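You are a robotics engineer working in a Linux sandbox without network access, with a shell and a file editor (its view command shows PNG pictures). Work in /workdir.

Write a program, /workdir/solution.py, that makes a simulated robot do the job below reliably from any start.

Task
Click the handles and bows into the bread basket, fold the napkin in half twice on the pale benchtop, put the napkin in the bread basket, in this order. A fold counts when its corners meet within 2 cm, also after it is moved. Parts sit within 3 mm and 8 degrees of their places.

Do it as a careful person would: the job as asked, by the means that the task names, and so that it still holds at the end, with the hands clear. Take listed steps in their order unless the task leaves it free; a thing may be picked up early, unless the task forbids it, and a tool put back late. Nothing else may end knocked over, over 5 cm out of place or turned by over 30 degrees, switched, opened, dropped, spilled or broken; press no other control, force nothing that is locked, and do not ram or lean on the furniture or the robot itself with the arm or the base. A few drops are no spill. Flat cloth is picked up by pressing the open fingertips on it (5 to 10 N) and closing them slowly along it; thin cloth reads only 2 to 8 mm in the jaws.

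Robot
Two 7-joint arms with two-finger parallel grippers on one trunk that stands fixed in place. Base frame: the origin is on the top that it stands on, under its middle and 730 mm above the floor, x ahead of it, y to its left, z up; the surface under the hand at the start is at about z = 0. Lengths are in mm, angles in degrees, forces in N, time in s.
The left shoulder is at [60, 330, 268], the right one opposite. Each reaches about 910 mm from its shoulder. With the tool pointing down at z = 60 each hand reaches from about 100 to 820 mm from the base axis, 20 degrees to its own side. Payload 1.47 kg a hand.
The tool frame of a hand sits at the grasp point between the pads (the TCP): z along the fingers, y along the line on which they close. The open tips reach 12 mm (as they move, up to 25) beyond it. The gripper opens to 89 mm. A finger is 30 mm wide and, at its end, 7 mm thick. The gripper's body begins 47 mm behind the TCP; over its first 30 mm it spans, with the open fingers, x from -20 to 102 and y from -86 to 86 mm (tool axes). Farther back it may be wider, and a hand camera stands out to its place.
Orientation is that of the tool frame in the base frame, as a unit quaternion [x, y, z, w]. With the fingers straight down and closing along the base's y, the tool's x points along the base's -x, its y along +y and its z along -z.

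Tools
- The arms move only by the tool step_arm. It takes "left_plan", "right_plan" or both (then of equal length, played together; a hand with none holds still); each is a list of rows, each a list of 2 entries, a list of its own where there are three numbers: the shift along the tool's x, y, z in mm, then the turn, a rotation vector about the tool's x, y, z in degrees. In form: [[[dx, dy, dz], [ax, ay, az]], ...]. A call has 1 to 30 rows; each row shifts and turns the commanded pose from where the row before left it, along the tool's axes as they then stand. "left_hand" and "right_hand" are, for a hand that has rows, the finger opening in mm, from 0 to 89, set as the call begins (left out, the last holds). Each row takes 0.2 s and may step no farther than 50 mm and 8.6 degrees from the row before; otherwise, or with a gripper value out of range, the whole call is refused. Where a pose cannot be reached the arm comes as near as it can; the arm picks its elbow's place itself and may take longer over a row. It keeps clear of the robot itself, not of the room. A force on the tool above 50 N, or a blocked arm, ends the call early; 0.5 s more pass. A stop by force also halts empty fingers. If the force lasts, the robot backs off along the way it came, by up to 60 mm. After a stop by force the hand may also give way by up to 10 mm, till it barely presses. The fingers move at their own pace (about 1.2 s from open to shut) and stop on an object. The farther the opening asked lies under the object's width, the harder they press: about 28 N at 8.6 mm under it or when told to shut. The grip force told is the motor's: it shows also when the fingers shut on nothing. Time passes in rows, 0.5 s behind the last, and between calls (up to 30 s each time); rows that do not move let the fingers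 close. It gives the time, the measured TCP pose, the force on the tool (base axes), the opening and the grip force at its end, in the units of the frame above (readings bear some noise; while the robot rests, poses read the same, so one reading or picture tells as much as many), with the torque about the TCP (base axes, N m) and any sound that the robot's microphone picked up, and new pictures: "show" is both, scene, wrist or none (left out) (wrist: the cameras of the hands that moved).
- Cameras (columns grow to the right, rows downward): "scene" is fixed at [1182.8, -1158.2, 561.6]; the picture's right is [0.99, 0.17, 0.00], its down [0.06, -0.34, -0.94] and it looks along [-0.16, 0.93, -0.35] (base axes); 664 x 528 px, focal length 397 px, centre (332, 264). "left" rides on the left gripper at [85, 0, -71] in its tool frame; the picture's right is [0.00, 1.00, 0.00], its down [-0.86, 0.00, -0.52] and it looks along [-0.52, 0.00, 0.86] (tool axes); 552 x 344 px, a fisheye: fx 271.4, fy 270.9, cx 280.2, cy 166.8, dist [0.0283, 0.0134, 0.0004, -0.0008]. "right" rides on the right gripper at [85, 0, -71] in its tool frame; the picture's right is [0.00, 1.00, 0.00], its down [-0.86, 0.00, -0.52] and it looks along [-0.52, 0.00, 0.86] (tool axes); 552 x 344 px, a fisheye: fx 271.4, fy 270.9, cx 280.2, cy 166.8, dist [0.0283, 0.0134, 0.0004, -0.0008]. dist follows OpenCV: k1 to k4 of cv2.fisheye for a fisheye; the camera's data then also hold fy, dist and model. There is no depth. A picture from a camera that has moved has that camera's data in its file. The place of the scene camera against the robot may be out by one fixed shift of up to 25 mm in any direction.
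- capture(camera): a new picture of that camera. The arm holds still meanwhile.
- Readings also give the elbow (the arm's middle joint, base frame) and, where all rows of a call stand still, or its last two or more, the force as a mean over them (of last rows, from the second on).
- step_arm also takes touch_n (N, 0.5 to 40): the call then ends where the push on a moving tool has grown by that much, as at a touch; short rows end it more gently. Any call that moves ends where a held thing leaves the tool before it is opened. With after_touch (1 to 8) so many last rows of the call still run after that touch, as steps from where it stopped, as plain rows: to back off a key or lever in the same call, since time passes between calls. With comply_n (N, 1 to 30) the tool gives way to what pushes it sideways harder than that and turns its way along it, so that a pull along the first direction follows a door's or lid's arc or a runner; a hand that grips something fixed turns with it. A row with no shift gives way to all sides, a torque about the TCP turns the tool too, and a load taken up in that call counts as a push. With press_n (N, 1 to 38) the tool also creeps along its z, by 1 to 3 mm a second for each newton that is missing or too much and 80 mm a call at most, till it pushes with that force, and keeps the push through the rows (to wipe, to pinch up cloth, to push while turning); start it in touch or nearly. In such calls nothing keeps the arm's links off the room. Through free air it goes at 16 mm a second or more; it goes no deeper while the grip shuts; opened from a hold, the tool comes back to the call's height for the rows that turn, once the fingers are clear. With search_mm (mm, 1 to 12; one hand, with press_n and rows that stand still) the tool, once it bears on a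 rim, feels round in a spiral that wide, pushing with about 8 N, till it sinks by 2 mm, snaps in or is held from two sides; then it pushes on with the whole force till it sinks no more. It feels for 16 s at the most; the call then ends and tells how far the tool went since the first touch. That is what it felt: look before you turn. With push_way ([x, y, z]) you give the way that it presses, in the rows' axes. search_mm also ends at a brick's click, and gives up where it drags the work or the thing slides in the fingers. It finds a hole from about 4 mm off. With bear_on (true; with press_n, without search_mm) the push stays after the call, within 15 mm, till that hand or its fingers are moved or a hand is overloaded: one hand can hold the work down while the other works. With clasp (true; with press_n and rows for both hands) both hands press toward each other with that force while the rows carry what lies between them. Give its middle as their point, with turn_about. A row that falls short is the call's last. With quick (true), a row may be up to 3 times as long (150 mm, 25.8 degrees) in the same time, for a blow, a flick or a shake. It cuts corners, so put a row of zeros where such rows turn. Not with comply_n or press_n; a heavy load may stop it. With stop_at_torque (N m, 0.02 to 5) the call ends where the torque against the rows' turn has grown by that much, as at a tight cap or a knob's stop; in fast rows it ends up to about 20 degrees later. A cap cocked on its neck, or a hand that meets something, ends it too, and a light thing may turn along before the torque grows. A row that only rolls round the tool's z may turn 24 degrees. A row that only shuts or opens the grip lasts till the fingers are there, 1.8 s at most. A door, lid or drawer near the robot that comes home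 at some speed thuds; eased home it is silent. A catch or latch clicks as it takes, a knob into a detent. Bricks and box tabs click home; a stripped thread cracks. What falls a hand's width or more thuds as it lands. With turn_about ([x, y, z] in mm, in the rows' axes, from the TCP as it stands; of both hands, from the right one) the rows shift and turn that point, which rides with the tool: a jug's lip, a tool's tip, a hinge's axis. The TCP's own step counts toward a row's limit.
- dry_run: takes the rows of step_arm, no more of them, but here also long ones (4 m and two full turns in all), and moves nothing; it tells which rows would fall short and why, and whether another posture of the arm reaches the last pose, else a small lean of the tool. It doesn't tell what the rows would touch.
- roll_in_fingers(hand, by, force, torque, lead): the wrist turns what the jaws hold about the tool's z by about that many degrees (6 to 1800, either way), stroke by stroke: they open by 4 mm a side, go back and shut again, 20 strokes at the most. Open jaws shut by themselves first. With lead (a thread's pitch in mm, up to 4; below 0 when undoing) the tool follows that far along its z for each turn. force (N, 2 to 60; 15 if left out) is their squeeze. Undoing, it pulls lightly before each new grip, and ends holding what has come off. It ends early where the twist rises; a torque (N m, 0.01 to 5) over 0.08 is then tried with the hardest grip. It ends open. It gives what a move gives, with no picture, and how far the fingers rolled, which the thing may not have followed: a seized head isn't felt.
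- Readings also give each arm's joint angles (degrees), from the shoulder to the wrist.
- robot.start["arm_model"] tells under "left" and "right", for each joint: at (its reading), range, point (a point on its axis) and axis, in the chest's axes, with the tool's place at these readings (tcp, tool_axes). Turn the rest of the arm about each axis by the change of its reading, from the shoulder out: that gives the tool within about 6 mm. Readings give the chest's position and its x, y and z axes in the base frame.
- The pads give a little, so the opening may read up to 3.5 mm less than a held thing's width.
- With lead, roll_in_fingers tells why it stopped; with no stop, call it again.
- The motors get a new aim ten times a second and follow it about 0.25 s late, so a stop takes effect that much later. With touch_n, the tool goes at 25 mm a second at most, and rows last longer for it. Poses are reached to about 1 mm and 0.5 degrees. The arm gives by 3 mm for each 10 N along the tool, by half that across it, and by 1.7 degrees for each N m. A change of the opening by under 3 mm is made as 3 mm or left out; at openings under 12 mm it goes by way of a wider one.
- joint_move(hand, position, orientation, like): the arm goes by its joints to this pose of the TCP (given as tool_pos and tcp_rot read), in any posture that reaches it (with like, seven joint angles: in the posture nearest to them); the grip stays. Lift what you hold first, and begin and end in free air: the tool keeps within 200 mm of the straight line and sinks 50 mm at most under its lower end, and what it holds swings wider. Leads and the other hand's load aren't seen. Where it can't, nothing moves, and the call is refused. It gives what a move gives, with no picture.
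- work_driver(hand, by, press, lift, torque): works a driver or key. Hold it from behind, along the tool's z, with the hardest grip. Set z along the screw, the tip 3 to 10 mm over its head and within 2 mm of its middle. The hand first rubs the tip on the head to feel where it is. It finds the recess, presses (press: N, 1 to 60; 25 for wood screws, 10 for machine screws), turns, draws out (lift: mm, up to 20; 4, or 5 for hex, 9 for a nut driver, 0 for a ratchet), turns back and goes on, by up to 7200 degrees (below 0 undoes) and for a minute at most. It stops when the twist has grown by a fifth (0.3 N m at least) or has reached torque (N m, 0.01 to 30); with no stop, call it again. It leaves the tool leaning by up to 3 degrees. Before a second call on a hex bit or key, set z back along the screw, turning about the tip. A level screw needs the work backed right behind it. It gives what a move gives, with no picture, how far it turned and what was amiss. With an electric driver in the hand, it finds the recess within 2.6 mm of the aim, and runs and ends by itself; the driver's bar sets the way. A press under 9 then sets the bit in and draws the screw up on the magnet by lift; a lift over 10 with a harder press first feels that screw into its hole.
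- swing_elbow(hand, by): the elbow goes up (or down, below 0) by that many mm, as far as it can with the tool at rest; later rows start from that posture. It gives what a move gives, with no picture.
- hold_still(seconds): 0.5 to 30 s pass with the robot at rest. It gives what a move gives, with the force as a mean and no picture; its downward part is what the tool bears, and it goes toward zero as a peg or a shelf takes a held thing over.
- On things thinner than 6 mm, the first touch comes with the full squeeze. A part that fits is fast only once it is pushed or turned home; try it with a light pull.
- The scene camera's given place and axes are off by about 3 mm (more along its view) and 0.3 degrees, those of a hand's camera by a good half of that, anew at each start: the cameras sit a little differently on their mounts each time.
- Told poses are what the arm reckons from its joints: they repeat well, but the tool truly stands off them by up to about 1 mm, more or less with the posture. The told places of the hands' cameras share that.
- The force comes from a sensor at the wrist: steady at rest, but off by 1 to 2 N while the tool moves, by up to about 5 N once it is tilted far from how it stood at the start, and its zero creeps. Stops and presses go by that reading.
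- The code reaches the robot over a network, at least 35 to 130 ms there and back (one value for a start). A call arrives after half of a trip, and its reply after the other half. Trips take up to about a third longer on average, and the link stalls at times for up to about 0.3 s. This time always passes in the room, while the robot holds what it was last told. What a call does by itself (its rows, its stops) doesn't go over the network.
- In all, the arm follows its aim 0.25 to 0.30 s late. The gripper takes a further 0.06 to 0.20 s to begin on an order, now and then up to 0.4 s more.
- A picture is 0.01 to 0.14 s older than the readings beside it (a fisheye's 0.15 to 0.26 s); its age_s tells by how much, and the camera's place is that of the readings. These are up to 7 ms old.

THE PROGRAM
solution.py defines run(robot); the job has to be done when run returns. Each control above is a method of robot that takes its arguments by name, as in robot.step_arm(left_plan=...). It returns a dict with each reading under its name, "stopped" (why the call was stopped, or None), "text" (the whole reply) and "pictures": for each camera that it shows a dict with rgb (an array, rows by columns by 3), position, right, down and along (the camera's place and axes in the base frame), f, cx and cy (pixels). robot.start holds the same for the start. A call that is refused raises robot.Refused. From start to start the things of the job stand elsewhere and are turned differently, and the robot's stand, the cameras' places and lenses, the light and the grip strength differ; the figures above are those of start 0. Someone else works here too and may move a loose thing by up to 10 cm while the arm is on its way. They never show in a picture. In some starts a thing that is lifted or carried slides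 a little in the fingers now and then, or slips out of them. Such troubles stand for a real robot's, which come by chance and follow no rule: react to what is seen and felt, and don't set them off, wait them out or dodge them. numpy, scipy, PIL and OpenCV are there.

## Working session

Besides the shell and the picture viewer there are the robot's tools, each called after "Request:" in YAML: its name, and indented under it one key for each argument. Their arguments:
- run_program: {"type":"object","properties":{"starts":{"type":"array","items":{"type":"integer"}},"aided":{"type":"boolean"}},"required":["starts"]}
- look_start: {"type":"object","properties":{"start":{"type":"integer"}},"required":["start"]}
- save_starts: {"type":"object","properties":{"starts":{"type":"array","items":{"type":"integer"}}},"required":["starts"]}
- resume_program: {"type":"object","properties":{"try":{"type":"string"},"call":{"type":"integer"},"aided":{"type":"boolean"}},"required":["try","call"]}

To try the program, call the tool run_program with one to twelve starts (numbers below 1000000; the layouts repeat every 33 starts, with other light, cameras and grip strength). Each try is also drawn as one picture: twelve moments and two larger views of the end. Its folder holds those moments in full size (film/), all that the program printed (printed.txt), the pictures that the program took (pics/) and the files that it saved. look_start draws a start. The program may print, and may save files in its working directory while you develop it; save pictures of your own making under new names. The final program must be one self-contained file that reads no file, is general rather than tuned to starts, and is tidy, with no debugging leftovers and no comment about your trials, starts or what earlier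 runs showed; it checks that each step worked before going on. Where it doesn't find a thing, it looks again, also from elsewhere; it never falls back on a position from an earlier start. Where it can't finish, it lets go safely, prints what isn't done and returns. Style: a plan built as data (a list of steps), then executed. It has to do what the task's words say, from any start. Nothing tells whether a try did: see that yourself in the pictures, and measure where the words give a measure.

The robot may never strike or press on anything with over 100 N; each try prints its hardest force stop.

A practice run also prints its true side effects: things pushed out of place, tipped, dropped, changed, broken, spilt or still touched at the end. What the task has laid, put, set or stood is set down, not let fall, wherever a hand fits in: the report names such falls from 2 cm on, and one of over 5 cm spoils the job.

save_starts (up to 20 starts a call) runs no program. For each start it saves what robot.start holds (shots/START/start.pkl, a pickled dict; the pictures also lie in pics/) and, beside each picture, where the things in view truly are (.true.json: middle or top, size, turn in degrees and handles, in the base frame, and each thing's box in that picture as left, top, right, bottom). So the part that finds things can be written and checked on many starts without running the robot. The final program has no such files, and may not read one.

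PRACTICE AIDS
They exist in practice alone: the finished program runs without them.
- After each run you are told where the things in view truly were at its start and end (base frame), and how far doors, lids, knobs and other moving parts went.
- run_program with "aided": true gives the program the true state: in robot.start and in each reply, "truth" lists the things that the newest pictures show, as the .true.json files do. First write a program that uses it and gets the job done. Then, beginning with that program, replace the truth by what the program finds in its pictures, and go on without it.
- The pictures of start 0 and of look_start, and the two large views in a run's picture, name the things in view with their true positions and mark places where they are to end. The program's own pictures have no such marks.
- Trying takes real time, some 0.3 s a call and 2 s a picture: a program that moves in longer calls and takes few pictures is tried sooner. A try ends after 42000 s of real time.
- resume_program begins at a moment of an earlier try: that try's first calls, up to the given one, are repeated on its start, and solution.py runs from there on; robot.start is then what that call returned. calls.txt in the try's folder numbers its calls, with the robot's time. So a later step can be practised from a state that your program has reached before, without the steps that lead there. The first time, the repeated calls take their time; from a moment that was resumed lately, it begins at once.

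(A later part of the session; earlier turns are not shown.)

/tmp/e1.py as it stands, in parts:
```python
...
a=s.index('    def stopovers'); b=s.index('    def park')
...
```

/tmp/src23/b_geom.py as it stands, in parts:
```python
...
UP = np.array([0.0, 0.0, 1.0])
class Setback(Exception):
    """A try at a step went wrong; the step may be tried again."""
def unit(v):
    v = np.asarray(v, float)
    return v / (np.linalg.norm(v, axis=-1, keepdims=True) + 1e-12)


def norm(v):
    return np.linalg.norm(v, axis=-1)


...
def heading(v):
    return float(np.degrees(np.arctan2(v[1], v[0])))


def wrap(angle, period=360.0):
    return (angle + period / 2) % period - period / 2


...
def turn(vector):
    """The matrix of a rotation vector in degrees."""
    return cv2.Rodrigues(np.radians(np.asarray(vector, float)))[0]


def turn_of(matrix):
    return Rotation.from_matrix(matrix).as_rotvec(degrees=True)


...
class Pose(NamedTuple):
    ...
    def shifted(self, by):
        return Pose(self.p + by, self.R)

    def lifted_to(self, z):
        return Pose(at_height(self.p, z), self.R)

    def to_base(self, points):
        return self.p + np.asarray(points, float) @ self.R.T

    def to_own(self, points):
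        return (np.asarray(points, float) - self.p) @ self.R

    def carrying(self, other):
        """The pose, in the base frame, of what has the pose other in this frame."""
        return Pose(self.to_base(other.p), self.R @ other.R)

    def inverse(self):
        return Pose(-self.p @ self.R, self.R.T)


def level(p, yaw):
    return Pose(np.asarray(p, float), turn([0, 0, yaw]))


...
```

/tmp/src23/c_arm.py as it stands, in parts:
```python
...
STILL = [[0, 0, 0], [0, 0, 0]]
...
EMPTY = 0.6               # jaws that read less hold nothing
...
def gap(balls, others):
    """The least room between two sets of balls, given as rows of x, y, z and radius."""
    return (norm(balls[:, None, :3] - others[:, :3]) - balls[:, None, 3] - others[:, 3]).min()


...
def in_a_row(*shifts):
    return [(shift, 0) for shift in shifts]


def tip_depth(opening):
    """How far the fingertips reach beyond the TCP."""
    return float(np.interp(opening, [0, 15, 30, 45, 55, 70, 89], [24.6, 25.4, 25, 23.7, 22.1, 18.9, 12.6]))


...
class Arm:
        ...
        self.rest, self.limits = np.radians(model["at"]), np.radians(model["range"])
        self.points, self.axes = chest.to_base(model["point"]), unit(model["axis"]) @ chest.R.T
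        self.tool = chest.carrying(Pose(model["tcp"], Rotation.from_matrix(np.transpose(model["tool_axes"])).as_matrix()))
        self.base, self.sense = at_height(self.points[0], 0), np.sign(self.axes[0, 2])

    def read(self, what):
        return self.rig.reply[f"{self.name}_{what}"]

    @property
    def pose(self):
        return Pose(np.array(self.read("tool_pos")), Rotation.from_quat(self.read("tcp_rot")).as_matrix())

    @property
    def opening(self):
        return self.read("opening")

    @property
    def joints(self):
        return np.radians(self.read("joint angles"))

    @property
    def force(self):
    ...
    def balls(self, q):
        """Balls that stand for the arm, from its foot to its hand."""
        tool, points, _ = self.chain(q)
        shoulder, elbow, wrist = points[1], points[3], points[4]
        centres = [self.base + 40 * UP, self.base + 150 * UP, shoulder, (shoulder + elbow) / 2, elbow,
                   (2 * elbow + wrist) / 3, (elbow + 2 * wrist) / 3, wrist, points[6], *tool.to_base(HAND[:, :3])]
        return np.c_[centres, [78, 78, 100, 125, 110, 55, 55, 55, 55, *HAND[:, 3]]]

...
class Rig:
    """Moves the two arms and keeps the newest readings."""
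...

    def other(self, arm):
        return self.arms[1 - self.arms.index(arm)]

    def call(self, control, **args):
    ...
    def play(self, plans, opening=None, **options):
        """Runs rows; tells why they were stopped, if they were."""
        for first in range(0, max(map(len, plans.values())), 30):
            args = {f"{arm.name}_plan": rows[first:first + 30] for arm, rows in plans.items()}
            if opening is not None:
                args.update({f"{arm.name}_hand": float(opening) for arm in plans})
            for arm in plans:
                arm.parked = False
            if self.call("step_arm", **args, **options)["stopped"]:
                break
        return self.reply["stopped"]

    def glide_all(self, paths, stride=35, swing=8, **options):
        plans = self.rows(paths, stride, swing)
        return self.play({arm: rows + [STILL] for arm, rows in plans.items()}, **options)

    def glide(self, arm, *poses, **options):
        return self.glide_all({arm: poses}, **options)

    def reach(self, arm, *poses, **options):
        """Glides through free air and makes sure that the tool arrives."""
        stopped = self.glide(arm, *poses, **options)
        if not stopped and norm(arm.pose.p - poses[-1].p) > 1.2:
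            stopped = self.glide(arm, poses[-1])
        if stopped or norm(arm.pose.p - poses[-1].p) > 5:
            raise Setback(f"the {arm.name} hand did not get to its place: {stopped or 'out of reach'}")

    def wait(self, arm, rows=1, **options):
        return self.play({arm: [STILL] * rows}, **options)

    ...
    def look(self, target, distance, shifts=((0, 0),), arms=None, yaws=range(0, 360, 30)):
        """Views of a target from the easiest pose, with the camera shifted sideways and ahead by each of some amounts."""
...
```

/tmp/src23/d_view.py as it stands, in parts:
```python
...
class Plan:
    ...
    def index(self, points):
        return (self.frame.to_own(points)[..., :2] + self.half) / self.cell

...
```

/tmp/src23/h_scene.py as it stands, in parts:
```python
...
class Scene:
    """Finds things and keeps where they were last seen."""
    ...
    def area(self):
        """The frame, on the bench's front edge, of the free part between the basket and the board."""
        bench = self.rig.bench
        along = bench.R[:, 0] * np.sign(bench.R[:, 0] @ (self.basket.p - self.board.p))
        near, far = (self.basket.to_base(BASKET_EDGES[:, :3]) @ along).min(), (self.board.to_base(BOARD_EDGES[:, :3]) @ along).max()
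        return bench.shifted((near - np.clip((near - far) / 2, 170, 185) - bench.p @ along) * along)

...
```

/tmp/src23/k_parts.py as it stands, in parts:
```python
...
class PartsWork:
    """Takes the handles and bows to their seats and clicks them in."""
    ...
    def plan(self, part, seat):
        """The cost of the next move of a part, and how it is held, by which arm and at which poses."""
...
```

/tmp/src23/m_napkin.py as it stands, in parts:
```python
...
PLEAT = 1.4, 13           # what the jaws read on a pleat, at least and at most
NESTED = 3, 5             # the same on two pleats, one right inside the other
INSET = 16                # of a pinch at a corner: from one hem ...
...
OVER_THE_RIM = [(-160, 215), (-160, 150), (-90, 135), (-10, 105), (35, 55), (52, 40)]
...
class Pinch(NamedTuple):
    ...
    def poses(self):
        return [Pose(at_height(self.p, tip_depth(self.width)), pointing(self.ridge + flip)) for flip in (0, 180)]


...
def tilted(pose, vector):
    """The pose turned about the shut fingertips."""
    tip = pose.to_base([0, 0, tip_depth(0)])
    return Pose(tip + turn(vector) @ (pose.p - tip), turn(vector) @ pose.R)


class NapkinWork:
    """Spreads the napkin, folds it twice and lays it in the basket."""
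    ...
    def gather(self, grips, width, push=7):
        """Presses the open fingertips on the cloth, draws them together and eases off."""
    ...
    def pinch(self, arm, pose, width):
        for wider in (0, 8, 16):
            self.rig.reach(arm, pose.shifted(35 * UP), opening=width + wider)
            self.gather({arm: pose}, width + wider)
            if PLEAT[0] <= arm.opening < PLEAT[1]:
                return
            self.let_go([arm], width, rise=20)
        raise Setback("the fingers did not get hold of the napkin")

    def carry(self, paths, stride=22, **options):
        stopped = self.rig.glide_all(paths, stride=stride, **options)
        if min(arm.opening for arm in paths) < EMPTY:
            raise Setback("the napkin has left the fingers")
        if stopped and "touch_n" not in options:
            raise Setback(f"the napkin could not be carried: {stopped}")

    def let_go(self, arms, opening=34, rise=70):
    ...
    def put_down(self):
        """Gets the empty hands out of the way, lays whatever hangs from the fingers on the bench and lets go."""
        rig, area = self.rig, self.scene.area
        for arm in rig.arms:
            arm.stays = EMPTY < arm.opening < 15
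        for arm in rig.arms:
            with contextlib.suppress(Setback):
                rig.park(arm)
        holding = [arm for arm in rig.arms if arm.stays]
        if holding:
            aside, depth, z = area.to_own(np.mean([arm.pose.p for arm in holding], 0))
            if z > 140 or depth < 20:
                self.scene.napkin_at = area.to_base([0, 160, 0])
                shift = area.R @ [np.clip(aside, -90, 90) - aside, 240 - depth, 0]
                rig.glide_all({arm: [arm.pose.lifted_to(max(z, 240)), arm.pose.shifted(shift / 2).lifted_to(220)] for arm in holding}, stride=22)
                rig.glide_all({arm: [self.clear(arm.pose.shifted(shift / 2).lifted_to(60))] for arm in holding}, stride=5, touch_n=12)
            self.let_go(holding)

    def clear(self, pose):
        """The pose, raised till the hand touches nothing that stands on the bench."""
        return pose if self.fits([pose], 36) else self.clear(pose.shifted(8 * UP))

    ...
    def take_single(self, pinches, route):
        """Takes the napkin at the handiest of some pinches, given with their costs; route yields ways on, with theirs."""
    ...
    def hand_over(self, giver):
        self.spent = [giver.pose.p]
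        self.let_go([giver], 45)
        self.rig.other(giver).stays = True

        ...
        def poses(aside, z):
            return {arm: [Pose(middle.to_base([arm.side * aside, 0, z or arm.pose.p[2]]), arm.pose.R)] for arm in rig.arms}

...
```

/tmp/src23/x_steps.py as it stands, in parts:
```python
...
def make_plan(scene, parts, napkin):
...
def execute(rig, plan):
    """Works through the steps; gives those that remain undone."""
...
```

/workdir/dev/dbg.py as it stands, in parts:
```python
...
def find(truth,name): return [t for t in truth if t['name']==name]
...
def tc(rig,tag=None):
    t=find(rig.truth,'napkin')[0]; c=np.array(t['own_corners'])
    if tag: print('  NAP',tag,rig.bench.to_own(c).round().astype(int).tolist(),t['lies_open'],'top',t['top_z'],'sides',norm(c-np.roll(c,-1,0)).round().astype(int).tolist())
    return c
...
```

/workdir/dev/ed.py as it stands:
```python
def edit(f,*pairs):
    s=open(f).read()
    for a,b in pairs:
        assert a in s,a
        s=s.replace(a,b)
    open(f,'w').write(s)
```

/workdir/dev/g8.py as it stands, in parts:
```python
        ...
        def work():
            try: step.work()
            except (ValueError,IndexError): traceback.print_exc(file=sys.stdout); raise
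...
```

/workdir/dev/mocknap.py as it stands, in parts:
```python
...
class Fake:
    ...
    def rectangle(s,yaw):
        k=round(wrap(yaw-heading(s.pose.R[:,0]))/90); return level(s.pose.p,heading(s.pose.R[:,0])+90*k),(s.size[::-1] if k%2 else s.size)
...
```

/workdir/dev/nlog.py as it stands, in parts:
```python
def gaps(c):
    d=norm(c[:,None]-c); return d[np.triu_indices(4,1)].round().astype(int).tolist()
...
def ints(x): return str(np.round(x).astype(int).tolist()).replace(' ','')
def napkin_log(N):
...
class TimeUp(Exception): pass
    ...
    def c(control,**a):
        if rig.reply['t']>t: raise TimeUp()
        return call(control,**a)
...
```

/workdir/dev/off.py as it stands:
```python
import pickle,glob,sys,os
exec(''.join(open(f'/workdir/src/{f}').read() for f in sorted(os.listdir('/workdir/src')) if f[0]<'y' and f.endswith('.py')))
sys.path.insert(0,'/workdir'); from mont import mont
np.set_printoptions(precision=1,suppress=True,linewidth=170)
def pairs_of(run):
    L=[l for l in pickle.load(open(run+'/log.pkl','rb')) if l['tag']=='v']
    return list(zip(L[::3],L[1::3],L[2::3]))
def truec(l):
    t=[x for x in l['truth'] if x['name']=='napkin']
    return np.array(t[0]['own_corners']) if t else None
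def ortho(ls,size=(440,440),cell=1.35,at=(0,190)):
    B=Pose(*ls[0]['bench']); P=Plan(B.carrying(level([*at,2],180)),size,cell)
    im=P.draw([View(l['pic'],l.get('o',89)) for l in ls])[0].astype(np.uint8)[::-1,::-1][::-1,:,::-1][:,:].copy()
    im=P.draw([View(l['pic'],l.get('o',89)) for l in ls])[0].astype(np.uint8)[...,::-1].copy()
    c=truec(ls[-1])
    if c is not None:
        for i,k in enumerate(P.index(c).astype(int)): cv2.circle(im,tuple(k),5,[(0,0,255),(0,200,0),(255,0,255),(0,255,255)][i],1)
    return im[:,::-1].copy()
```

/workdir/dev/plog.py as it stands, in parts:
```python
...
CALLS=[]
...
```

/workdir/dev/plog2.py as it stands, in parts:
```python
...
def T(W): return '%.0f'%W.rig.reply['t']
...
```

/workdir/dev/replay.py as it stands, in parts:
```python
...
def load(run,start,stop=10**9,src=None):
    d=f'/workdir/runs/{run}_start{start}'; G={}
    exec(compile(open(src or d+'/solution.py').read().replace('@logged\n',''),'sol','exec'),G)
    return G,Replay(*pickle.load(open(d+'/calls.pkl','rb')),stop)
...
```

```bash
cd /workdir; sed -n 1,41p src/c_arm.py | cut -c1-170; sed -n 47,75p src/c_arm.py| cut -c1-170; sed -n 209,242p src/c_arm.py | cut -c1-190; grep -n "def balls\|def spheres\|def body" -A14 src/c_arm.py | cut -c1-190
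```

```text
# ---------------------------------------------------------------- arms

STILL = [[0, 0, 0], [0, 0, 0]]
WIDE = 89                 # the full opening
EMPTY = 0.6               # jaws that read less hold nothing
WRIST = 247               # from the TCP back to the wrist's last bend
TRAVEL_Z = 190            # height of the TCP above which nothing on the bench is in the way
LOW_TRAVEL_Z = 150        # the same where the arm can't get that high
BENCH_DEPTH = 800
WALL_GAP = 90             # what joints keep from the wall behind the bench
CLUTTER = 560, 360        # the depth from which, and the height up to which, they keep off what stands along that wall
SIGHT = 18                # how far the middle of a hand's clear view leans from the fingers' way
PARK_YAW = {"left": -15, "right": 200}      # from the bench's length
DETOURS = [(0, 0), (25, 0), (-25, 0), (0, -20), (50, 0), (-50, 0)]      # of the first two joints, where the straight way isn't free
POST = np.array([[0, 0, 30, 55], [0, 0, 100, 55]] + [[-0.27 * z, 0, 100 + z, 45] for z in range(75, 500, 75)])
HAND = np.array([[0, 0, -110, 42], [0, 45, -65, 25], [0, -45, -65, 25], [78, 0, -80, 38], [0, 0, 0, 25]])


def between(*poses):
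    """The poses with others put in between, so that no step is long."""
    steps = [poses[0]]
    for a, b in zip(poses, poses[1:]):
        spin = turn_of(a.R.T @ b.R)
        count = int(max(norm(b.p - a.p) / 130, norm(spin) / 50)) + 1
        steps += [Pose(a.p + (b.p - a.p) * i / count, a.R @ turn(spin * i / count)) for i in range(1, count)] + [b]
    return steps


def gap(balls, others):
    """The least room between two sets of balls, given as rows of x, y, z and radius."""
    return (norm(balls[:, None, :3] - others[:, :3]) - balls[:, None, 3] - others[:, 3]).min()


def cylinder(radius, *heights):
    return np.array([radius * way(angle) + z * UP for angle in range(0, 360, 30) for z in heights])


def in_a_row(*shifts):
    return [(shift, 0) for shift in shifts]


@functools.cache
def hand_points(opening):
    """Points on the hand's outside in the tool frame, from the fingertips back to the wrist."""
    half, tip = opening / 2, tip_depth(opening)
    edge = [(15, half, tip), (15, half + 7.5, tip), (15, half + 7.5, tip - 8), (15, half + 8, tip - 16), (15, half + 9, tip - 26),
            (15, half + 12, tip - 37), (15, half + 19, tip - 46), (15, half + 28, tip - 58),
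            (20, 56 + opening / 3, -47), (20, 25, -47), (20, 56 + opening / 3, -80)]
    fingers = [(x * a, y * b, z) for x, y, z in edge for a in (-1, -0.5, 0, 0.5, 1) for b in (-1, 1)]
    camera = [(x, y, z) for x in (45, 60, 75, 90, 102) for y in (-22, 0, 22) for z in (-47, -90)]
    return np.vstack([fingers, camera, cylinder(42, -100, -125, -150, -175, -200)])


class Box(NamedTuple):
    pose: Pose
    half: tuple

    def distance(self, points):
        beyond = np.abs(self.pose.to_own(points)) - self.half
        return norm(np.maximum(beyond, 0)) + np.minimum(beyond.max(-1), 0)


def room(pose, opening, boxes):
    """How far the hand keeps from some boxes."""
    points = pose.to_base(hand_points(opening))
    return min((box.distance(points).min() for box in boxes if apart(box.pose.p, pose.p) < 400), default=np.inf)


class Arm:
    """The readings and the kinematics of one arm."""

    def clearance(self, arm, q):
        """How far a posture keeps from the other arm as that stands."""
        other = self.other(arm)
        return gap(arm.balls(q)[2:], other.balls(other.joints)[2:])

    def leeway(self, arm, q):
        """How far a posture keeps from the other arm's foot; below zero also where it would touch anything else."""
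        balls = arm.balls(q)
        _, depth, z = self.bench.to_own(balls[4:, :3]).T
        if depth.max() > BENCH_DEPTH - WALL_GAP or ((depth > CLUTTER[0]) & (z < CLUTTER[1])).any():
            return -1
        low = balls[4:9][balls[4:9, 2] - balls[4:9, 3] < 110]
        if len(low) and min([(low[:, 2] - low[:, 3]).min()] + [(box.distance(low[:, :3]) - low[:, 3]).min() for box in self.boxes]) < 15:
            return -1
        other = self.other(arm)
        if other.stays and self.clearance(arm, q) < 10:
            return -1
        if gap(balls[4:], POST) < 0 or gap(balls[7:], balls[:3]) < -10:
            return -1
        return gap(balls[4:], balls[:3] + np.r_[other.base - arm.base, 0])

    def strain(self, paths):
        """The strain of taking one arm or both along their poses, in step."""
        total, shapes = 0, []
        for arm, poses in paths.items():
            strain, stops = arm.posture(*poses)
            if stops is None:
                return np.inf
            total += strain
            shapes.append([arm.balls(q) for q in stops])
        least = min(map(gap, *shapes)) if len(shapes) == 2 else np.inf
        return total + (max(0, 25 - least) / 15) ** 2 if least > -5 else np.inf

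115:    def balls(self, q):
116-        """Balls that stand for the arm, from its foot to its hand."""
117-        tool, points, _ = self.chain(q)
118-        shoulder, elbow, wrist = points[1], points[3], points[4]
119-        centres = [self.base + 40 * UP, self.base + 150 * UP, shoulder, (shoulder + elbow) / 2, elbow,
120-                   (2 * elbow + wrist) / 3, (elbow + 2 * wrist) / 3, wrist, points[6], *tool.to_base(HAND[:, :3])]
121-        return np.c_[centres, [78, 78, 100, 125, 110, 55, 55, 55, 55, *HAND[:, 3]]]
122-
123-    def solve(self, pose, q):
124-        """The joint angles that lead from q to a pose; None where it is out of reach that way."""
125-        low, high = self.limits[:, 0] + 0.1, self.limits[:, 1] - 0.1
126-        low[3] = 0.72
127-        for _ in range(20):
128-            tool, points, axes = self.chain(q)
129-            error = np.r_[pose.p - tool.p, 200 * cv2.Rodrigues(pose.R @ tool.R.T)[0].ravel()]
```

```bash
cd /workdir; python3 - <<'E'
exec(open('/workdir/dev/off.py').read())
for s,i in ((109,608),(108,958)):
    st,C=pickle.load(open(f'runs/127_start{s}/calls.pkl','rb'))
    class R: start=st
    rig=Rig(R); rig.reply=C[i][2]; a,b=[x.balls(x.joints) for x in rig.arms]
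    D=norm(a[:,None,:3]-b[:,:3])-a[:,None,3]-b[:,3]; k=np.argsort(D.ravel())[:5]; print([(divmod(int(j),len(b)),round(D.ravel()[j])) for j in k],[x for x in rig.reply['text'].split('\n') if 'stopped' in x][:1])
    G=[]
    for n,A,r in C:
        if n=='step_arm' and isinstance(r,dict) and 'left_plan' in A and 'right_plan' in A:
            rig.reply=r; G.append(round(gap(*[x.balls(x.joints) for x in rig.arms])))
    print(sorted(G)[:25])
E
grep -h "other arm" runs/12[17]_start*/log.txt runs/11[6-9]_start*/log.txt | cut -c1-150
```

```text
[((9, 12), 9), ((11, 12), 14), ((8, 12), 18), ((10, 12), 46), ((13, 12), 49)] ['stopped in row 19 (left hand): the force on the tool passed its limit at 68 N (the readings are from after the stop) (hand on the other arm); the commanded pose is now the measured one']
[-2, 3, 3, 4, 5, 5, 5, 7, 8, 8, 9, 12, 20, 21, 21, 21, 22, 22, 22, 22, 23, 23, 23, 23, 24]
[((8, 8), -2), ((8, 9), 4), ((10, 13), 11), ((9, 9), 23), ((10, 10), 28)] []
[-6, -6, -3, -3, 1, 1, 2, 22, 23, 23, 23, 23, 24, 24, 25, 25, 25, 25, 26, 26, 26, 26, 26, 26, 26]
   !! step_arm 1088.9 stopped in row 5 (left hand): the arm was blocked (arm near the other arm); the commanded pose is now the measured one
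   !! step_arm 1555.4 stopped in row 3 (left hand): the force on the tool passed its limit at 56 N (the readings are from after the stop) (hand on the
   !! joint_move 1556.6 stopped (left hand): the force on the tool passed its limit at 50 N (the readings are from after the stop) (hand on the other 
   sw the right arm was held up: stopped (left hand): the force on the tool passed its limit at 50 N (the readings are from after the stop) (hand on t
   !! step_arm 992.6 stopped in row 19 (left hand): the force on the tool passed its limit at 68 N (the readings are from after the stop) (hand on the
setback (spread the napkin): the napkin could not be carried: stopped in row 19 (left hand): the force on the tool passed its limit at 68 N (the readi
118 y0 c2.5 front=r line[8,118]-180 [151, 13, 13, 13, 21, 21, 17, 13, 9, 8] left hand would fall short: row 2 (row 2: the arm would meet the other arm
118 y0 c2.8 front=r line[8,118]0 [150, 13, 13, 13, 5, 6, 9, 13, 18, 20] left hand would fall short: row 2 (row 2: the arm would meet the other arm; sh
118 y0 c3.2 front=r line[53,118]-180 [151, 13, 13, 13, 24, 24, 21, 16, 12, 10] left hand would fall short: row 2 (row 2: the arm would meet the other 
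118 y0 c3.7 front=r line[-37,118]-180 [151, 13, 13, 13, 18, 18, 14, 10, 7, 6] left hand would fall short: row 2 (row 2: the arm would meet the other a
118 y0 c6.8 front=l line[8,118]155 [157, 27, 27, 27, 3, 3, 8, 11, 14, 15] right hand would fall short: row 5, 6, 7 (row 5: the arm would meet the othe
118 y-30 c3.8 front=r line[-31,140]-30 [157, 27, 27, 27, 22, 22, 27, 27, 27, 27] left hand would fall short: row 5, 6, 7 (row 5: the arm would meet th
118 y-30 c4.3 front=r line[-31,140]150 [157, 27, 27, 27, 27, 27, 27, 27, 26, 23] left hand would fall short: row 9, 10 (row 9: the arm would meet the 
118 y-30 c6.4 front=l line[47,96]175 [142, 8, 8, 8, 13, 13, 16, 20, 24, 26] left hand would fall short: row 4 (row 4: the arm would meet the other arm
118 y-30 c6.8 front=l line[8,118]175 [142, 8, 8, 8, 16, 17, 20, 23, 27, 27] left hand would fall short: row 4 (row 4: the arm would meet the other arm
118 y-30 c8.1 front=l line[-31,140]150 [142, 8, 8, 8, 1, 2, 8, 10, 13, 15] left hand would fall short: row 4, 7 (row 4: the arm would meet the other a
170 y0 c2.6 front=r line[8,170]-180 [153, 15, 15, 15, 24, 24, 20, 15, 10, 8] left hand would fall short: row 2 (row 2: the arm would meet the other ar
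170 y0 c2.7 front=r line[8,170]0 [152, 14, 15, 15, 7, 7, 10, 15, 21, 23] left hand would fall short: row 2 (row 2: the arm would meet the other arm; s
170 y0 c3.3 front=r line[53,170]-180 [153, 15, 15, 15, 27, 27, 23, 19, 13, 11] left hand would fall short: row 2 (row 2: the arm would meet the other 
170 y0 c4.0 front=r line[-37,170]-180 [153, 15, 15, 15, 20, 20, 16, 12, 7, 6] left hand would fall short: row 2 (row 2: the arm would meet the other a
118 y0 c4.5 front=r line[53,118]-180 [119, 8, 9, 9, 22, 22, 18, 12, 7, 6] left hand would fall short: row 2 (row 2: the arm would meet the other arm; 
118 y0 c5.2 front=r line[8,118]-180 [119, 8, 9, 9, 18, 18, 14, 9, 5, 5] left hand would fall short: row 2 (row 2: the arm would meet the other arm; sh
118 y0 c7.3 front=r line[8,118]155 [119, 8, 9, 9, 27, 27, 27, 23, 16, 13] left hand would fall short: row 2, 8, 9, 10 (row 2: the arm would meet the o
118 y0 c7.3 front=r line[53,118]155 [119, 8, 9, 9, 27, 27, 27, 27, 22, 19] left hand would fall short: row 2, 9, 10 (row 2: the arm would meet the oth
118 y-30 c4.9 front=r line[8,118]150 [157, 28, 27, 27, 27, 27, 27, 27, 19, 16] left hand would fall short: row 2, 4, 5, 8, 9, 10 (row 2: the arm would
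118 y-30 c5.0 front=r line[47,96]150 [157, 28, 27, 27, 27, 27, 27, 27, 25, 21] left hand would fall short: row 2, 4, 9, 10 (row 2: the arm would meet 
118 y-30 c6.8 front=r line[47,96]175 [157, 28, 27, 27, 24, 24, 19, 14, 9, 7] left hand would fall short: row 2, 4, 5 (row 2: the arm would meet the ot
118 y-30 c7.0 front=r line[47,96]-55 [157, 27, 27, 26, 27, 27, 27, 27, 27, 28] left hand would fall short: row 2 (row 2: the arm would meet the other 
170 y0 c15.7 front=r line[53,170]155 [98, 10, 11, 10, 27, 27, 27, 27, 23, 19] left hand would fall short: row 2, 8, 9, 10 (row 2: the arm would meet t
170 y0 c19.3 front=r line[53,170]-180 [98, 10, 11, 10, 25, 26, 20, 14, 8, 3] left hand would fall short: row 2 (row 2: the arm would meet the other ar
170 y0 c22.7 front=r line[8,170]155 [98, 10, 11, 10, 27, 27, 27, 25, 16, 2] left hand would fall short: row 2, 7, 8, 9, 10 (row 2: the arm would meet 
118 y0 c2.9 front=r line[8,118]-180 [145, 11, 12, 11, 20, 20, 16, 11, 7, 6] left hand would fall short: row 2 (row 2: the arm would meet the other arm
118 y0 c3.5 front=r line[53,118]-180 [145, 11, 12, 11, 23, 24, 19, 15, 10, 8] left hand would fall short: row 2 (row 2: the arm would meet the other a
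118 y0 c4.1 front=r line[-37,118]-180 [145, 11, 12, 11, 16, 16, 13, 9, 5, 5] left hand would fall short: row 2 (row 2: the arm would meet the other ar
118 y0 c5.2 front=r line[8,118]155 [145, 11, 12, 11, 27, 27, 27, 27, 22, 19] left hand would fall short: row 2, 9, 10 (row 2: the arm would meet the o
118 y-30 c3.6 front=r line[8,118]150 [157, 28, 27, 27, 27, 27, 27, 27, 26, 23] left hand would fall short: row 9, 10 (row 9: the arm would meet the ot
118 y-30 c4.3 front=r line[47,96]150 [157, 28, 27, 27, 27, 27, 27, 27, 27, 27] left hand would fall short: row 10 (row 10: the arm would meet the othe
118 y-30 c5.2 front=r line[-31,140]150 [157, 28, 27, 27, 27, 27, 27, 27, 21, 18] left hand would fall short: row 9, 10 (row 9: the arm would meet the 
118 y-30 c5.3 front=r line[8,118]175 [157, 28, 27, 27, 23, 23, 19, 14, 9, 8] left hand would fall short: row 5 (row 5: the arm would meet the other ar
118 y-30 c7.5 front=l line[47,96]150 [151, 11, 11, 11, -1, 0, 7, 9, 13, 14] right hand would fall short: row 5, 6 (row 5: the arm would meet the other
170 y0 c3.5 front=r line[8,170]-180 [147, 13, 13, 13, 23, 23, 18, 13, 8, 6] left hand would fall short: row 2 (row 2: the arm would meet the other arm
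170 y0 c4.0 front=r line[53,170]-180 [147, 13, 13, 13, 27, 27, 22, 17, 11, 9] left hand would fall short: row 2 (row 2: the arm would meet the other a
170 y0 c5.9 front=r line[8,170]155 [147, 13, 13, 13, 27, 27, 27, 27, 23, 19] left hand would fall short: row 2, 9, 10 (row 2: the arm would meet the o
170 y0 c6.4 front=r line[-37,170]-180 [147, 13, 13, 13, 19, 19, 14, 10, 5, 5] left hand would fall short: row 2 (row 2: the arm would meet the other a
118 y0 c2.4 front=r line[8,118]-180 [157, 19, 19, 19, 27, 27, 24, 19, 14, 12] left hand would fall short: row 2 (row 2: the arm would meet the other a
118 y0 c2.7 front=r line[8,118]0 [157, 18, 19, 18, 10, 10, 14, 19, 24, 26] left hand would fall short: row 2 (row 2: the arm would meet the other arm;
118 y0 c3.1 front=r line[53,118]-180 [157, 19, 19, 19, 27, 27, 27, 23, 17, 15] left hand would fall short: row 8, 9, 10 (row 8: the arm would meet the
118 y30 c5.6 front=r line[8,118]-175 [127, -1, -1, -1, 24, 24, 20, 16, 11, 9] left hand would fall short: row 2 (row 2: the arm would meet the other a
118 y30 c6.1 front=r line[8,118]5 [125, -1, -2, -2, 8, 8, 11, 15, 21, 23] left hand would fall short: row 2 (row 2: the arm would meet the other arm; 
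118 y30 c6.3 front=r line[-31,96]-175 [127, -1, -1, -1, 20, 20, 16, 12, 8, 7] left hand would fall short: row 2 (row 2: the arm would meet the other a
118 y30 c6.5 front=r line[-31,96]5 [125, -1, -2, -2, 2, 4, 8, 12, 17, 19] left hand would fall short: row 2 (row 2: the arm would meet the other arm; 
118 y-30 c4.8 front=r line[8,118]175 [156, 27, 27, 27, 27, 27, 27, 23, 17, 15] left hand would fall short: row 8, 9, 10 (row 8: the arm would meet the
170 y0 c2.8 front=r line[8,170]-180 [158, 22, 22, 22, 27, 27, 27, 22, 16, 13] left hand would fall short: row 8, 9, 10 (row 8: the arm would meet the 
170 y0 c3.5 front=r line[53,170]-180 [158, 22, 22, 22, 27, 27, 27, 26, 20, 17] left hand would fall short: row 9, 10 (row 9: the arm would meet the ot
170 y0 c4.1 front=r line[-37,170]0 [158, 21, 22, 21, 9, 9, 12, 17, 24, 26] left hand would fall short: row 5 (row 5: the arm would meet the other arm;
```

```bash
cd /workdir; python3 - <<'E'
exec(open('dev/ed.py').read())
edit('src/c_arm.py',("""            if self.call("step_arm", **args, **options)["stopped"]:
                break
""","""            if self.call("step_arm", **args, **options)["stopped"] or self.fell_short:
                break
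"""),("""    def other(self, arm):
""","""    @property
    def fell_short(self):
        return "hand out of reach" in self.reply["text"]

    def other(self, arm):
"""),("""            shapes.append([arm.balls(q) for q in stops])
""","""            shapes.append([arm.balls(q) for q in [*stops, *np.add(stops, np.r_[stops[:1], stops[:-1]]) / 2]])
""".replace("[*stops, *np.add(stops, np.r_[stops[:1], stops[:-1]]) / 2]","stops + [(a + b) / 2 for a, b in zip(stops, stops[1:])]")))
edit('src/m_napkin.py',("""        for wider in (0, 8, 16):
            self.rig.reach(arm, pose.shifted(35 * UP), opening=width + wider)
            self.gather({arm: pose}, width + wider)
            if PLEAT[0] <= arm.opening < PLEAT[1]:
""","""        for wider, least in ((0, FIRM_PLEAT), (8, PLEAT[0]), (16, PLEAT[0])):
            self.rig.reach(arm, pose.shifted(35 * UP), opening=width + wider)
            self.gather({arm: pose}, width + wider)
            if least <= arm.opening < PLEAT[1]:
"""),("""NESTED = 3, 5 ""","""FIRM_PLEAT = 1.75         # at least, on one that doesn't slip out
NESTED = 3, 5 """),
("""        stopped = self.rig.glide_all(paths, stride=stride, **options)
        if min(arm.opening for arm in paths) < EMPTY:
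            raise Setback("the napkin has left the fingers")
        if stopped and "touch_n" not in options:
            raise Setback(f"the napkin could not be carried: {stopped}")
""","""        \"\"\"Takes the napkin along some paths, past any pose that an arm falls short of.\"\"\"
        stopped = self.rig.glide_all(paths, stride=stride, **options)
        if min(arm.opening for arm in paths) < EMPTY:
            raise Setback("the napkin has left the fingers")
        if stopped and "touch_n" not in options:
            raise Setback(f"the napkin could not be carried: {stopped}")
        far = sum(norm(np.array([pose.p for pose in path]) - arm.pose.p) for arm, path in paths.items())
        if self.rig.fell_short and far.argmin() < len(far) - 1:
            self.carry({arm: path[far.argmin() + 1:] for arm, path in paths.items()}, stride, **options)
"""),
("""                shift = area.R @ [np.clip(aside, -90, 90) - aside, 240 - depth, 0]
                rig.glide_all({arm: [arm.pose.lifted_to(max(z, 240)), arm.pose.shifted(shift / 2).lifted_to(220)] for arm in holding}, stride=22)
                rig.glide_all({arm: [self.clear(arm.pose.shifted(shift / 2).lifted_to(60))] for arm in holding}, stride=5, touch_n=12)
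""","""                shift = area.R @ [np.clip(aside, -90, 90) - aside, 280 - depth, 0]
                starts = {arm: arm.pose for arm in holding}
                for share, height in ((0.1, 370), (0.6, 370), (0.8, 220)):
                    rig.glide_all({arm: [pose.shifted(share * shift).lifted_to(height)] for arm, pose in starts.items()}, stride=22)
                rig.glide_all({arm: [self.clear(pose.shifted(shift).lifted_to(60))] for arm, pose in starts.items()}, stride=5, touch_n=12)
"""),
("""        self.let_go([giver], 45)
""","""        self.let_go([giver], 45, rise=20)
        self.rig.glide(giver, self.clear(giver.pose.shifted(60 * UP + 40 * unit(giver.pose.p - self.rig.other(giver).pose.p))), stride=20)
"""))
E
grep -n "def posture" -A26 src/c_arm.py | cut -c1-170
cat > dev/t1.py <<'E'
def transfer(rig,N,S,inset=27,s=0,ang=0,w=58,push=7,slide=0,steps=1,lean=0,path=None,tip=0,pre=None,open_to=34,stop=False):
    B=rig.bench; arm=rig.arms[S['arm']]; shots=[]; robot=rig.robot
    nose=B.carrying(level([*S['nose'][:2],0],S['nose'][2])); K=B.carrying(level([*S['basket'][:2],0],S['basket'][2]))
    def snap(name):
        r=robot.capture(camera=arm.name); c=B.to_own(np.array(find(r['truth'],'napkin')[0]['own_corners']))[S['order']]; shots.append(r['pictures'][arm.name]['rgb'])
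        print('T',name,ints(c),max(gaps(c)),arm.opening)
    p=nose.to_base([s*S['hem'],-inset,0]); pose=min(Pinch(p,heading(nose.R[:,0])+ang,w).poses(),key=lambda P: norm(turn_of(P.R.T@turn([0,0,ang])@arm.pose.R)))
    pose=tilted(pose,lean*nose.R[:,0]); y=pose.R[:,1]*np.sign(pose.R[:,1]@(nose.to_base([0,-80,0])-p))
    rig.reach(arm,pose.shifted(25*UP),opening=w)
    if pre: pre(rig,arm,pose,nose,snap)
    else:
        rig.glide(arm,pose.lifted_to(tip_depth(w)-8),stride=5,touch_n=4); rig.wait(arm,4,press_n=push)
        for k in range(steps):
            rig.play({arm:[[(arm.pose.R.T@(y*slide/steps)).round(2).tolist(),[0,0,0]],STILL] if slide else [STILL]*2},opening=w*(1-(k+1)/steps),press_n=push)
        rig.glide(arm,arm.pose.shifted((7+0.3*push)*UP))
    snap('pinched')
    grip=nose.inverse().carrying(pose); R=K.R@grip.R; x=grip.p[0]-15*grip.R[0,0]*(s==0)
    on=[arm.pose.lifted_to(190)]+[Pose(K.to_base([x,v,z]),R) for v,z in path or OVER_THE_RIM]
    if tip: on[-1]=tilted(on[-1],tip*K.R[:,0]); on[-2]=tilted(on[-2],tip/2*K.R[:,0])
    rig.glide(arm,*on[:2],stride=15); snap('hang')
    rig.glide(arm,on[2],stride=15); rig.wait(arm,3); rig.glide(arm,*on[3:],stride=15); snap('landed')
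    N.let_go([arm],open_to,rise=130); snap('free')
    cv2.imwrite('z.png',np.vstack([np.hstack(shots[:2]),np.hstack(shots[-2:])])[...,::-1])
E
cat > dev/t2.py <<'E'
VARIANTS=[dict(slide=29,steps=3),dict(inset=15),dict(inset=18,w=44,push=20),dict(inset=40,push=20)]
@logged
def run(robot):
    global N_
    rig=Rig(robot); sc=Scene(rig); W=PartsWork(sc); N=N_=NapkinWork(sc); napkin_log(N); plan=make_plan(sc,W,N); LIMIT[0]=540
    execute(rig,plan[:1]); TAG[0]='v'; B=rig.bench; print('NAPKIN',rig.reply['t']); spread,f1,f2,basket=plan[6:]; M={}
    def w1(): M['flat']=B.to_own(tc(rig)); f1.work()
    def w2(): LIMIT[0]=600; f2.work()
    def c2():
        N.look(330,in_a_row(-60,60)); g=max(gaps(tc(rig))); print('FOLD2',g)
        if g>30: LIMIT[0]=1; raise Setback('again')
    if execute(rig,[spread,f1._replace(work=w1),f2._replace(work=w2,check=c2)]): return
    LIMIT[0]=700; hem=int(np.sign(wrap(N.loose-sc.yaw+90))); c=M['flat']; top=c[:,1]<c[:,1].mean(); up=(c[:,0]-c[:,0].mean())*hem<0
    order=[int(np.flatnonzero(m)[0]) for m in(top&up,~top&up,~top&~up,top&~up)]
    square,size=N.cloth.rectangle(sc.yaw+90); line=sc.basket.carrying(level([0,0,0],90))
    def route(arm,pose):
        grip=Pose(np.zeros(3),square.R.T@pose.R); yield 0,[pose.lifted_to(190),*(line.carrying(grip.shifted([x,0,z]-15*grip.R[:,0])) for x,z in OVER_THE_RIM)]
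    N.pinch=lambda arm,pose,w: rig.reach(arm,pose.shifted(45*UP),opening=w)
    arm,_=N.take_single([(0,Pinch(square.to_base([size[0]/2-27,0,0]),heading(square.R[:,1]),58))],route)
    r=lambda *v: tuple(round(float(x),2) for x in v)
    S=dict(bench=r(*B.p[:2],sc.yaw),basket=r(*B.to_own(sc.basket.p)[:2],wrap(heading(sc.basket.R[:,0])-sc.yaw)),nose=r(*B.to_own(square.to_base([size[0]/2,0,0]))[:2],wrap(heading(square.R[:,0])-90-sc.yaw)),order=order,arm=rig.arms.index(arm),hem=hem)
    V=VARIANTS[int(abs(rig.reply['t'])*10)%len(VARIANTS)]
    print('STATE',S,'call',sum(not isinstance(x[2],str) for x in CALLS),'refused',sum(isinstance(x[2],str) for x in CALLS),'t',rig.reply['t']); print('T before',ints(B.to_own(tc(rig))[order]),V)
    transfer(rig,N,S,**V)
E
./mk.sh dev/dbg.py dev/plog.py dev/plog2.py dev/ts.py dev/nlog.py dev/t1.py dev/t2.py; time python3 dev/mocknap.py 0 4 14 17 18 20 2>&1 | cut -c1-250 | tail -30; cat /tmp/mg8.py | cut -c1-200
```

```text
149:    def posture(self, *poses):
150-        """The strain of going through these poses in the easiest posture, and the joint angles at each."""
151-        best = np.inf, None
152-        for q in self.seeds(poses[0]):
153-            path, stops, least = [], [], 50
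154-            for pose in between(*poses):
155-                q = self.solve(pose, q)
156-                least = min(least, -np.inf if q is None else self.rig.leeway(self, q))
157-                if least < 0:
158-                    break
159-                path.append(q)
160-                stops += [q] * any(pose is given for given in poses)
161-            else:
162-                _, lift, swivel, elbow, twist, wrist, roll = np.degrees(path).T
163-                strain = ((np.minimum(0, lift + 45) / 15) ** 2 + (swivel / 50) ** 2 + ((elbow - 100) / 52) ** 4 + (twist / 100) ** 2
164-                          + (np.maximum(0, 35 - abs(wrist)) / 15) ** 2 + (roll / 135) ** 4).max() + ((50 - least) / 13) ** 2
165-                strain += self.rig.flip_cost * (wrist[0] < 0)
166-                if strain < best[0]:
167-                    best = strain, stops
168-        return best
169-
170-    def strain(self, *poses):
171-        return self.posture(*poses)[0]
172-
173-    def above(self, *poses):
174-        """The pose in free air from which the hand comes down to these poses."""
175-        overs = [poses[0].lifted_to(max(poses[0].p[2], z)) for z in (TRAVEL_Z + self.hang, TRAVEL_Z, LOW_TRAVEL_Z)]
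checked
layout 0 [hold 274 [0, 0]]  hem ok c0 s40 [hold 262 [0, 0]]  fold1 ok c0 s42 [hold 284 [0, 0]]  unfold1 ok c0 s42 [front left [180, 0] 6.1] [front left [180, 0] 6.1]  fold2 ok c1 s60 loose -45 [hold 150 [90, 90]]  unfold2 ok c0 s43  basket ok c0 s32[
layout 4 [hold 274 [0, -180]]  hem ok c0 s40 [hold 262 [0, -180]]  fold1 ok c0 s42 [hold 284 [0, -180]]  unfold1 ok c0 s42 [front right [255, 0] 5.6] [front right [255, 0] 5.6]  fold2 ok c3 s60 loose -135 [hold 150 [-90, 0]]  unfold2 ok c0 s42  baske
layout 14 [hold 274 [0, 0]]  hem ok c0 s40 [hold 262 [0, 0]]  fold1 ok c0 s42 [hold 284 [0, 0]]  unfold1 ok c0 s42 [front right [225, 0] 9.0] [front right [225, 0] 9.0]  fold2 ok c5 s60 loose -135 [hold 150 [-90, 0]]  unfold2 ok c0 s42  basket ok c0 
layout 17 [hold 274 [-180, -180]]  hem ok c0 s40 [hold 262 [0, -180]]  fold1 ok c0 s42 [hold 284 [-180, -180]]  unfold1 ok c0 s42 [front left [180, -45] 8.5] [front left [180, -45] 8.5]  fold2 ok c2 s60 loose -45  unfold2 SETBACK no hand can take the
layout 18 [hold 274 [0, -180]]  hem ok c0 s40 [hold 262 [0, -180]]  fold1 ok c0 s42 [hold 284 [0, -180]]  unfold1 ok c0 s42 [front right [240, 0] 6.8] [front right [240, 0] 6.8]  fold2 ok c4 s60 loose -135 [hold 150 [-90, 0]]  unfold2 ok c0 s42  bask
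layout 20 [hold 274 [0, -180]]  hem ok c0 s40 [hold 262 [0, -180]]  fold1 ok c0 s42 [hold 284 [0, -180]]  unfold1 ok c0 s42 [front right [240, 0] 6.6] [front right [240, 0] 6.6]  fold2 ok c3 s60 loose -135 [hold 150 [-90, 0]]  unfold2 ok c0 s42  bask
import sys
exec(open('/workdir/dev/mocknap.py').read().split("for n in map")[0])
LOG=[]
exec(open('/workdir/dev/nlog.py').read())
for n in (4,5,28,0):
    m,rig,ts=mock(n); scene=Scene(rig); scene.board,scene.basket=ts.board,ts.basket; scene.racked=[]; scene.filled=SEATS; scene.mark(); print(rig.bench.to_own(scene.area.p))
B=scene.area; N=NapkinWork(scene); rig.flip_cost=6; rig.truth=[]; napkin_log(N)
sq=B.carrying(level([-25,175,0],0)); N.cloth=Fake(sq,(306,306)); N.hem=tuple(Corner(sq.to_base([x,-153,0]),scene.yaw+a,0,1) for x,a in((153,135),(-153,45)))
stage('hem',lambda:N.hang_by_hem(N.hem),m); stage('fold1',N.fold_once,m)
N.cloth=Fake(B.carrying(level([8,98,0],0)),(316,160)); N.check_strip=lambda:None; m.grip=4
stage('fold2',N.fold_again,m)
N.cloth=Fake(B.carrying(level([0,98,0],0)),(160,160))
stage('peel',lambda:N.peel(N.loose_corners()),m)
real	0m33.616s
user	0m33.095s
sys	0m0.051s
```

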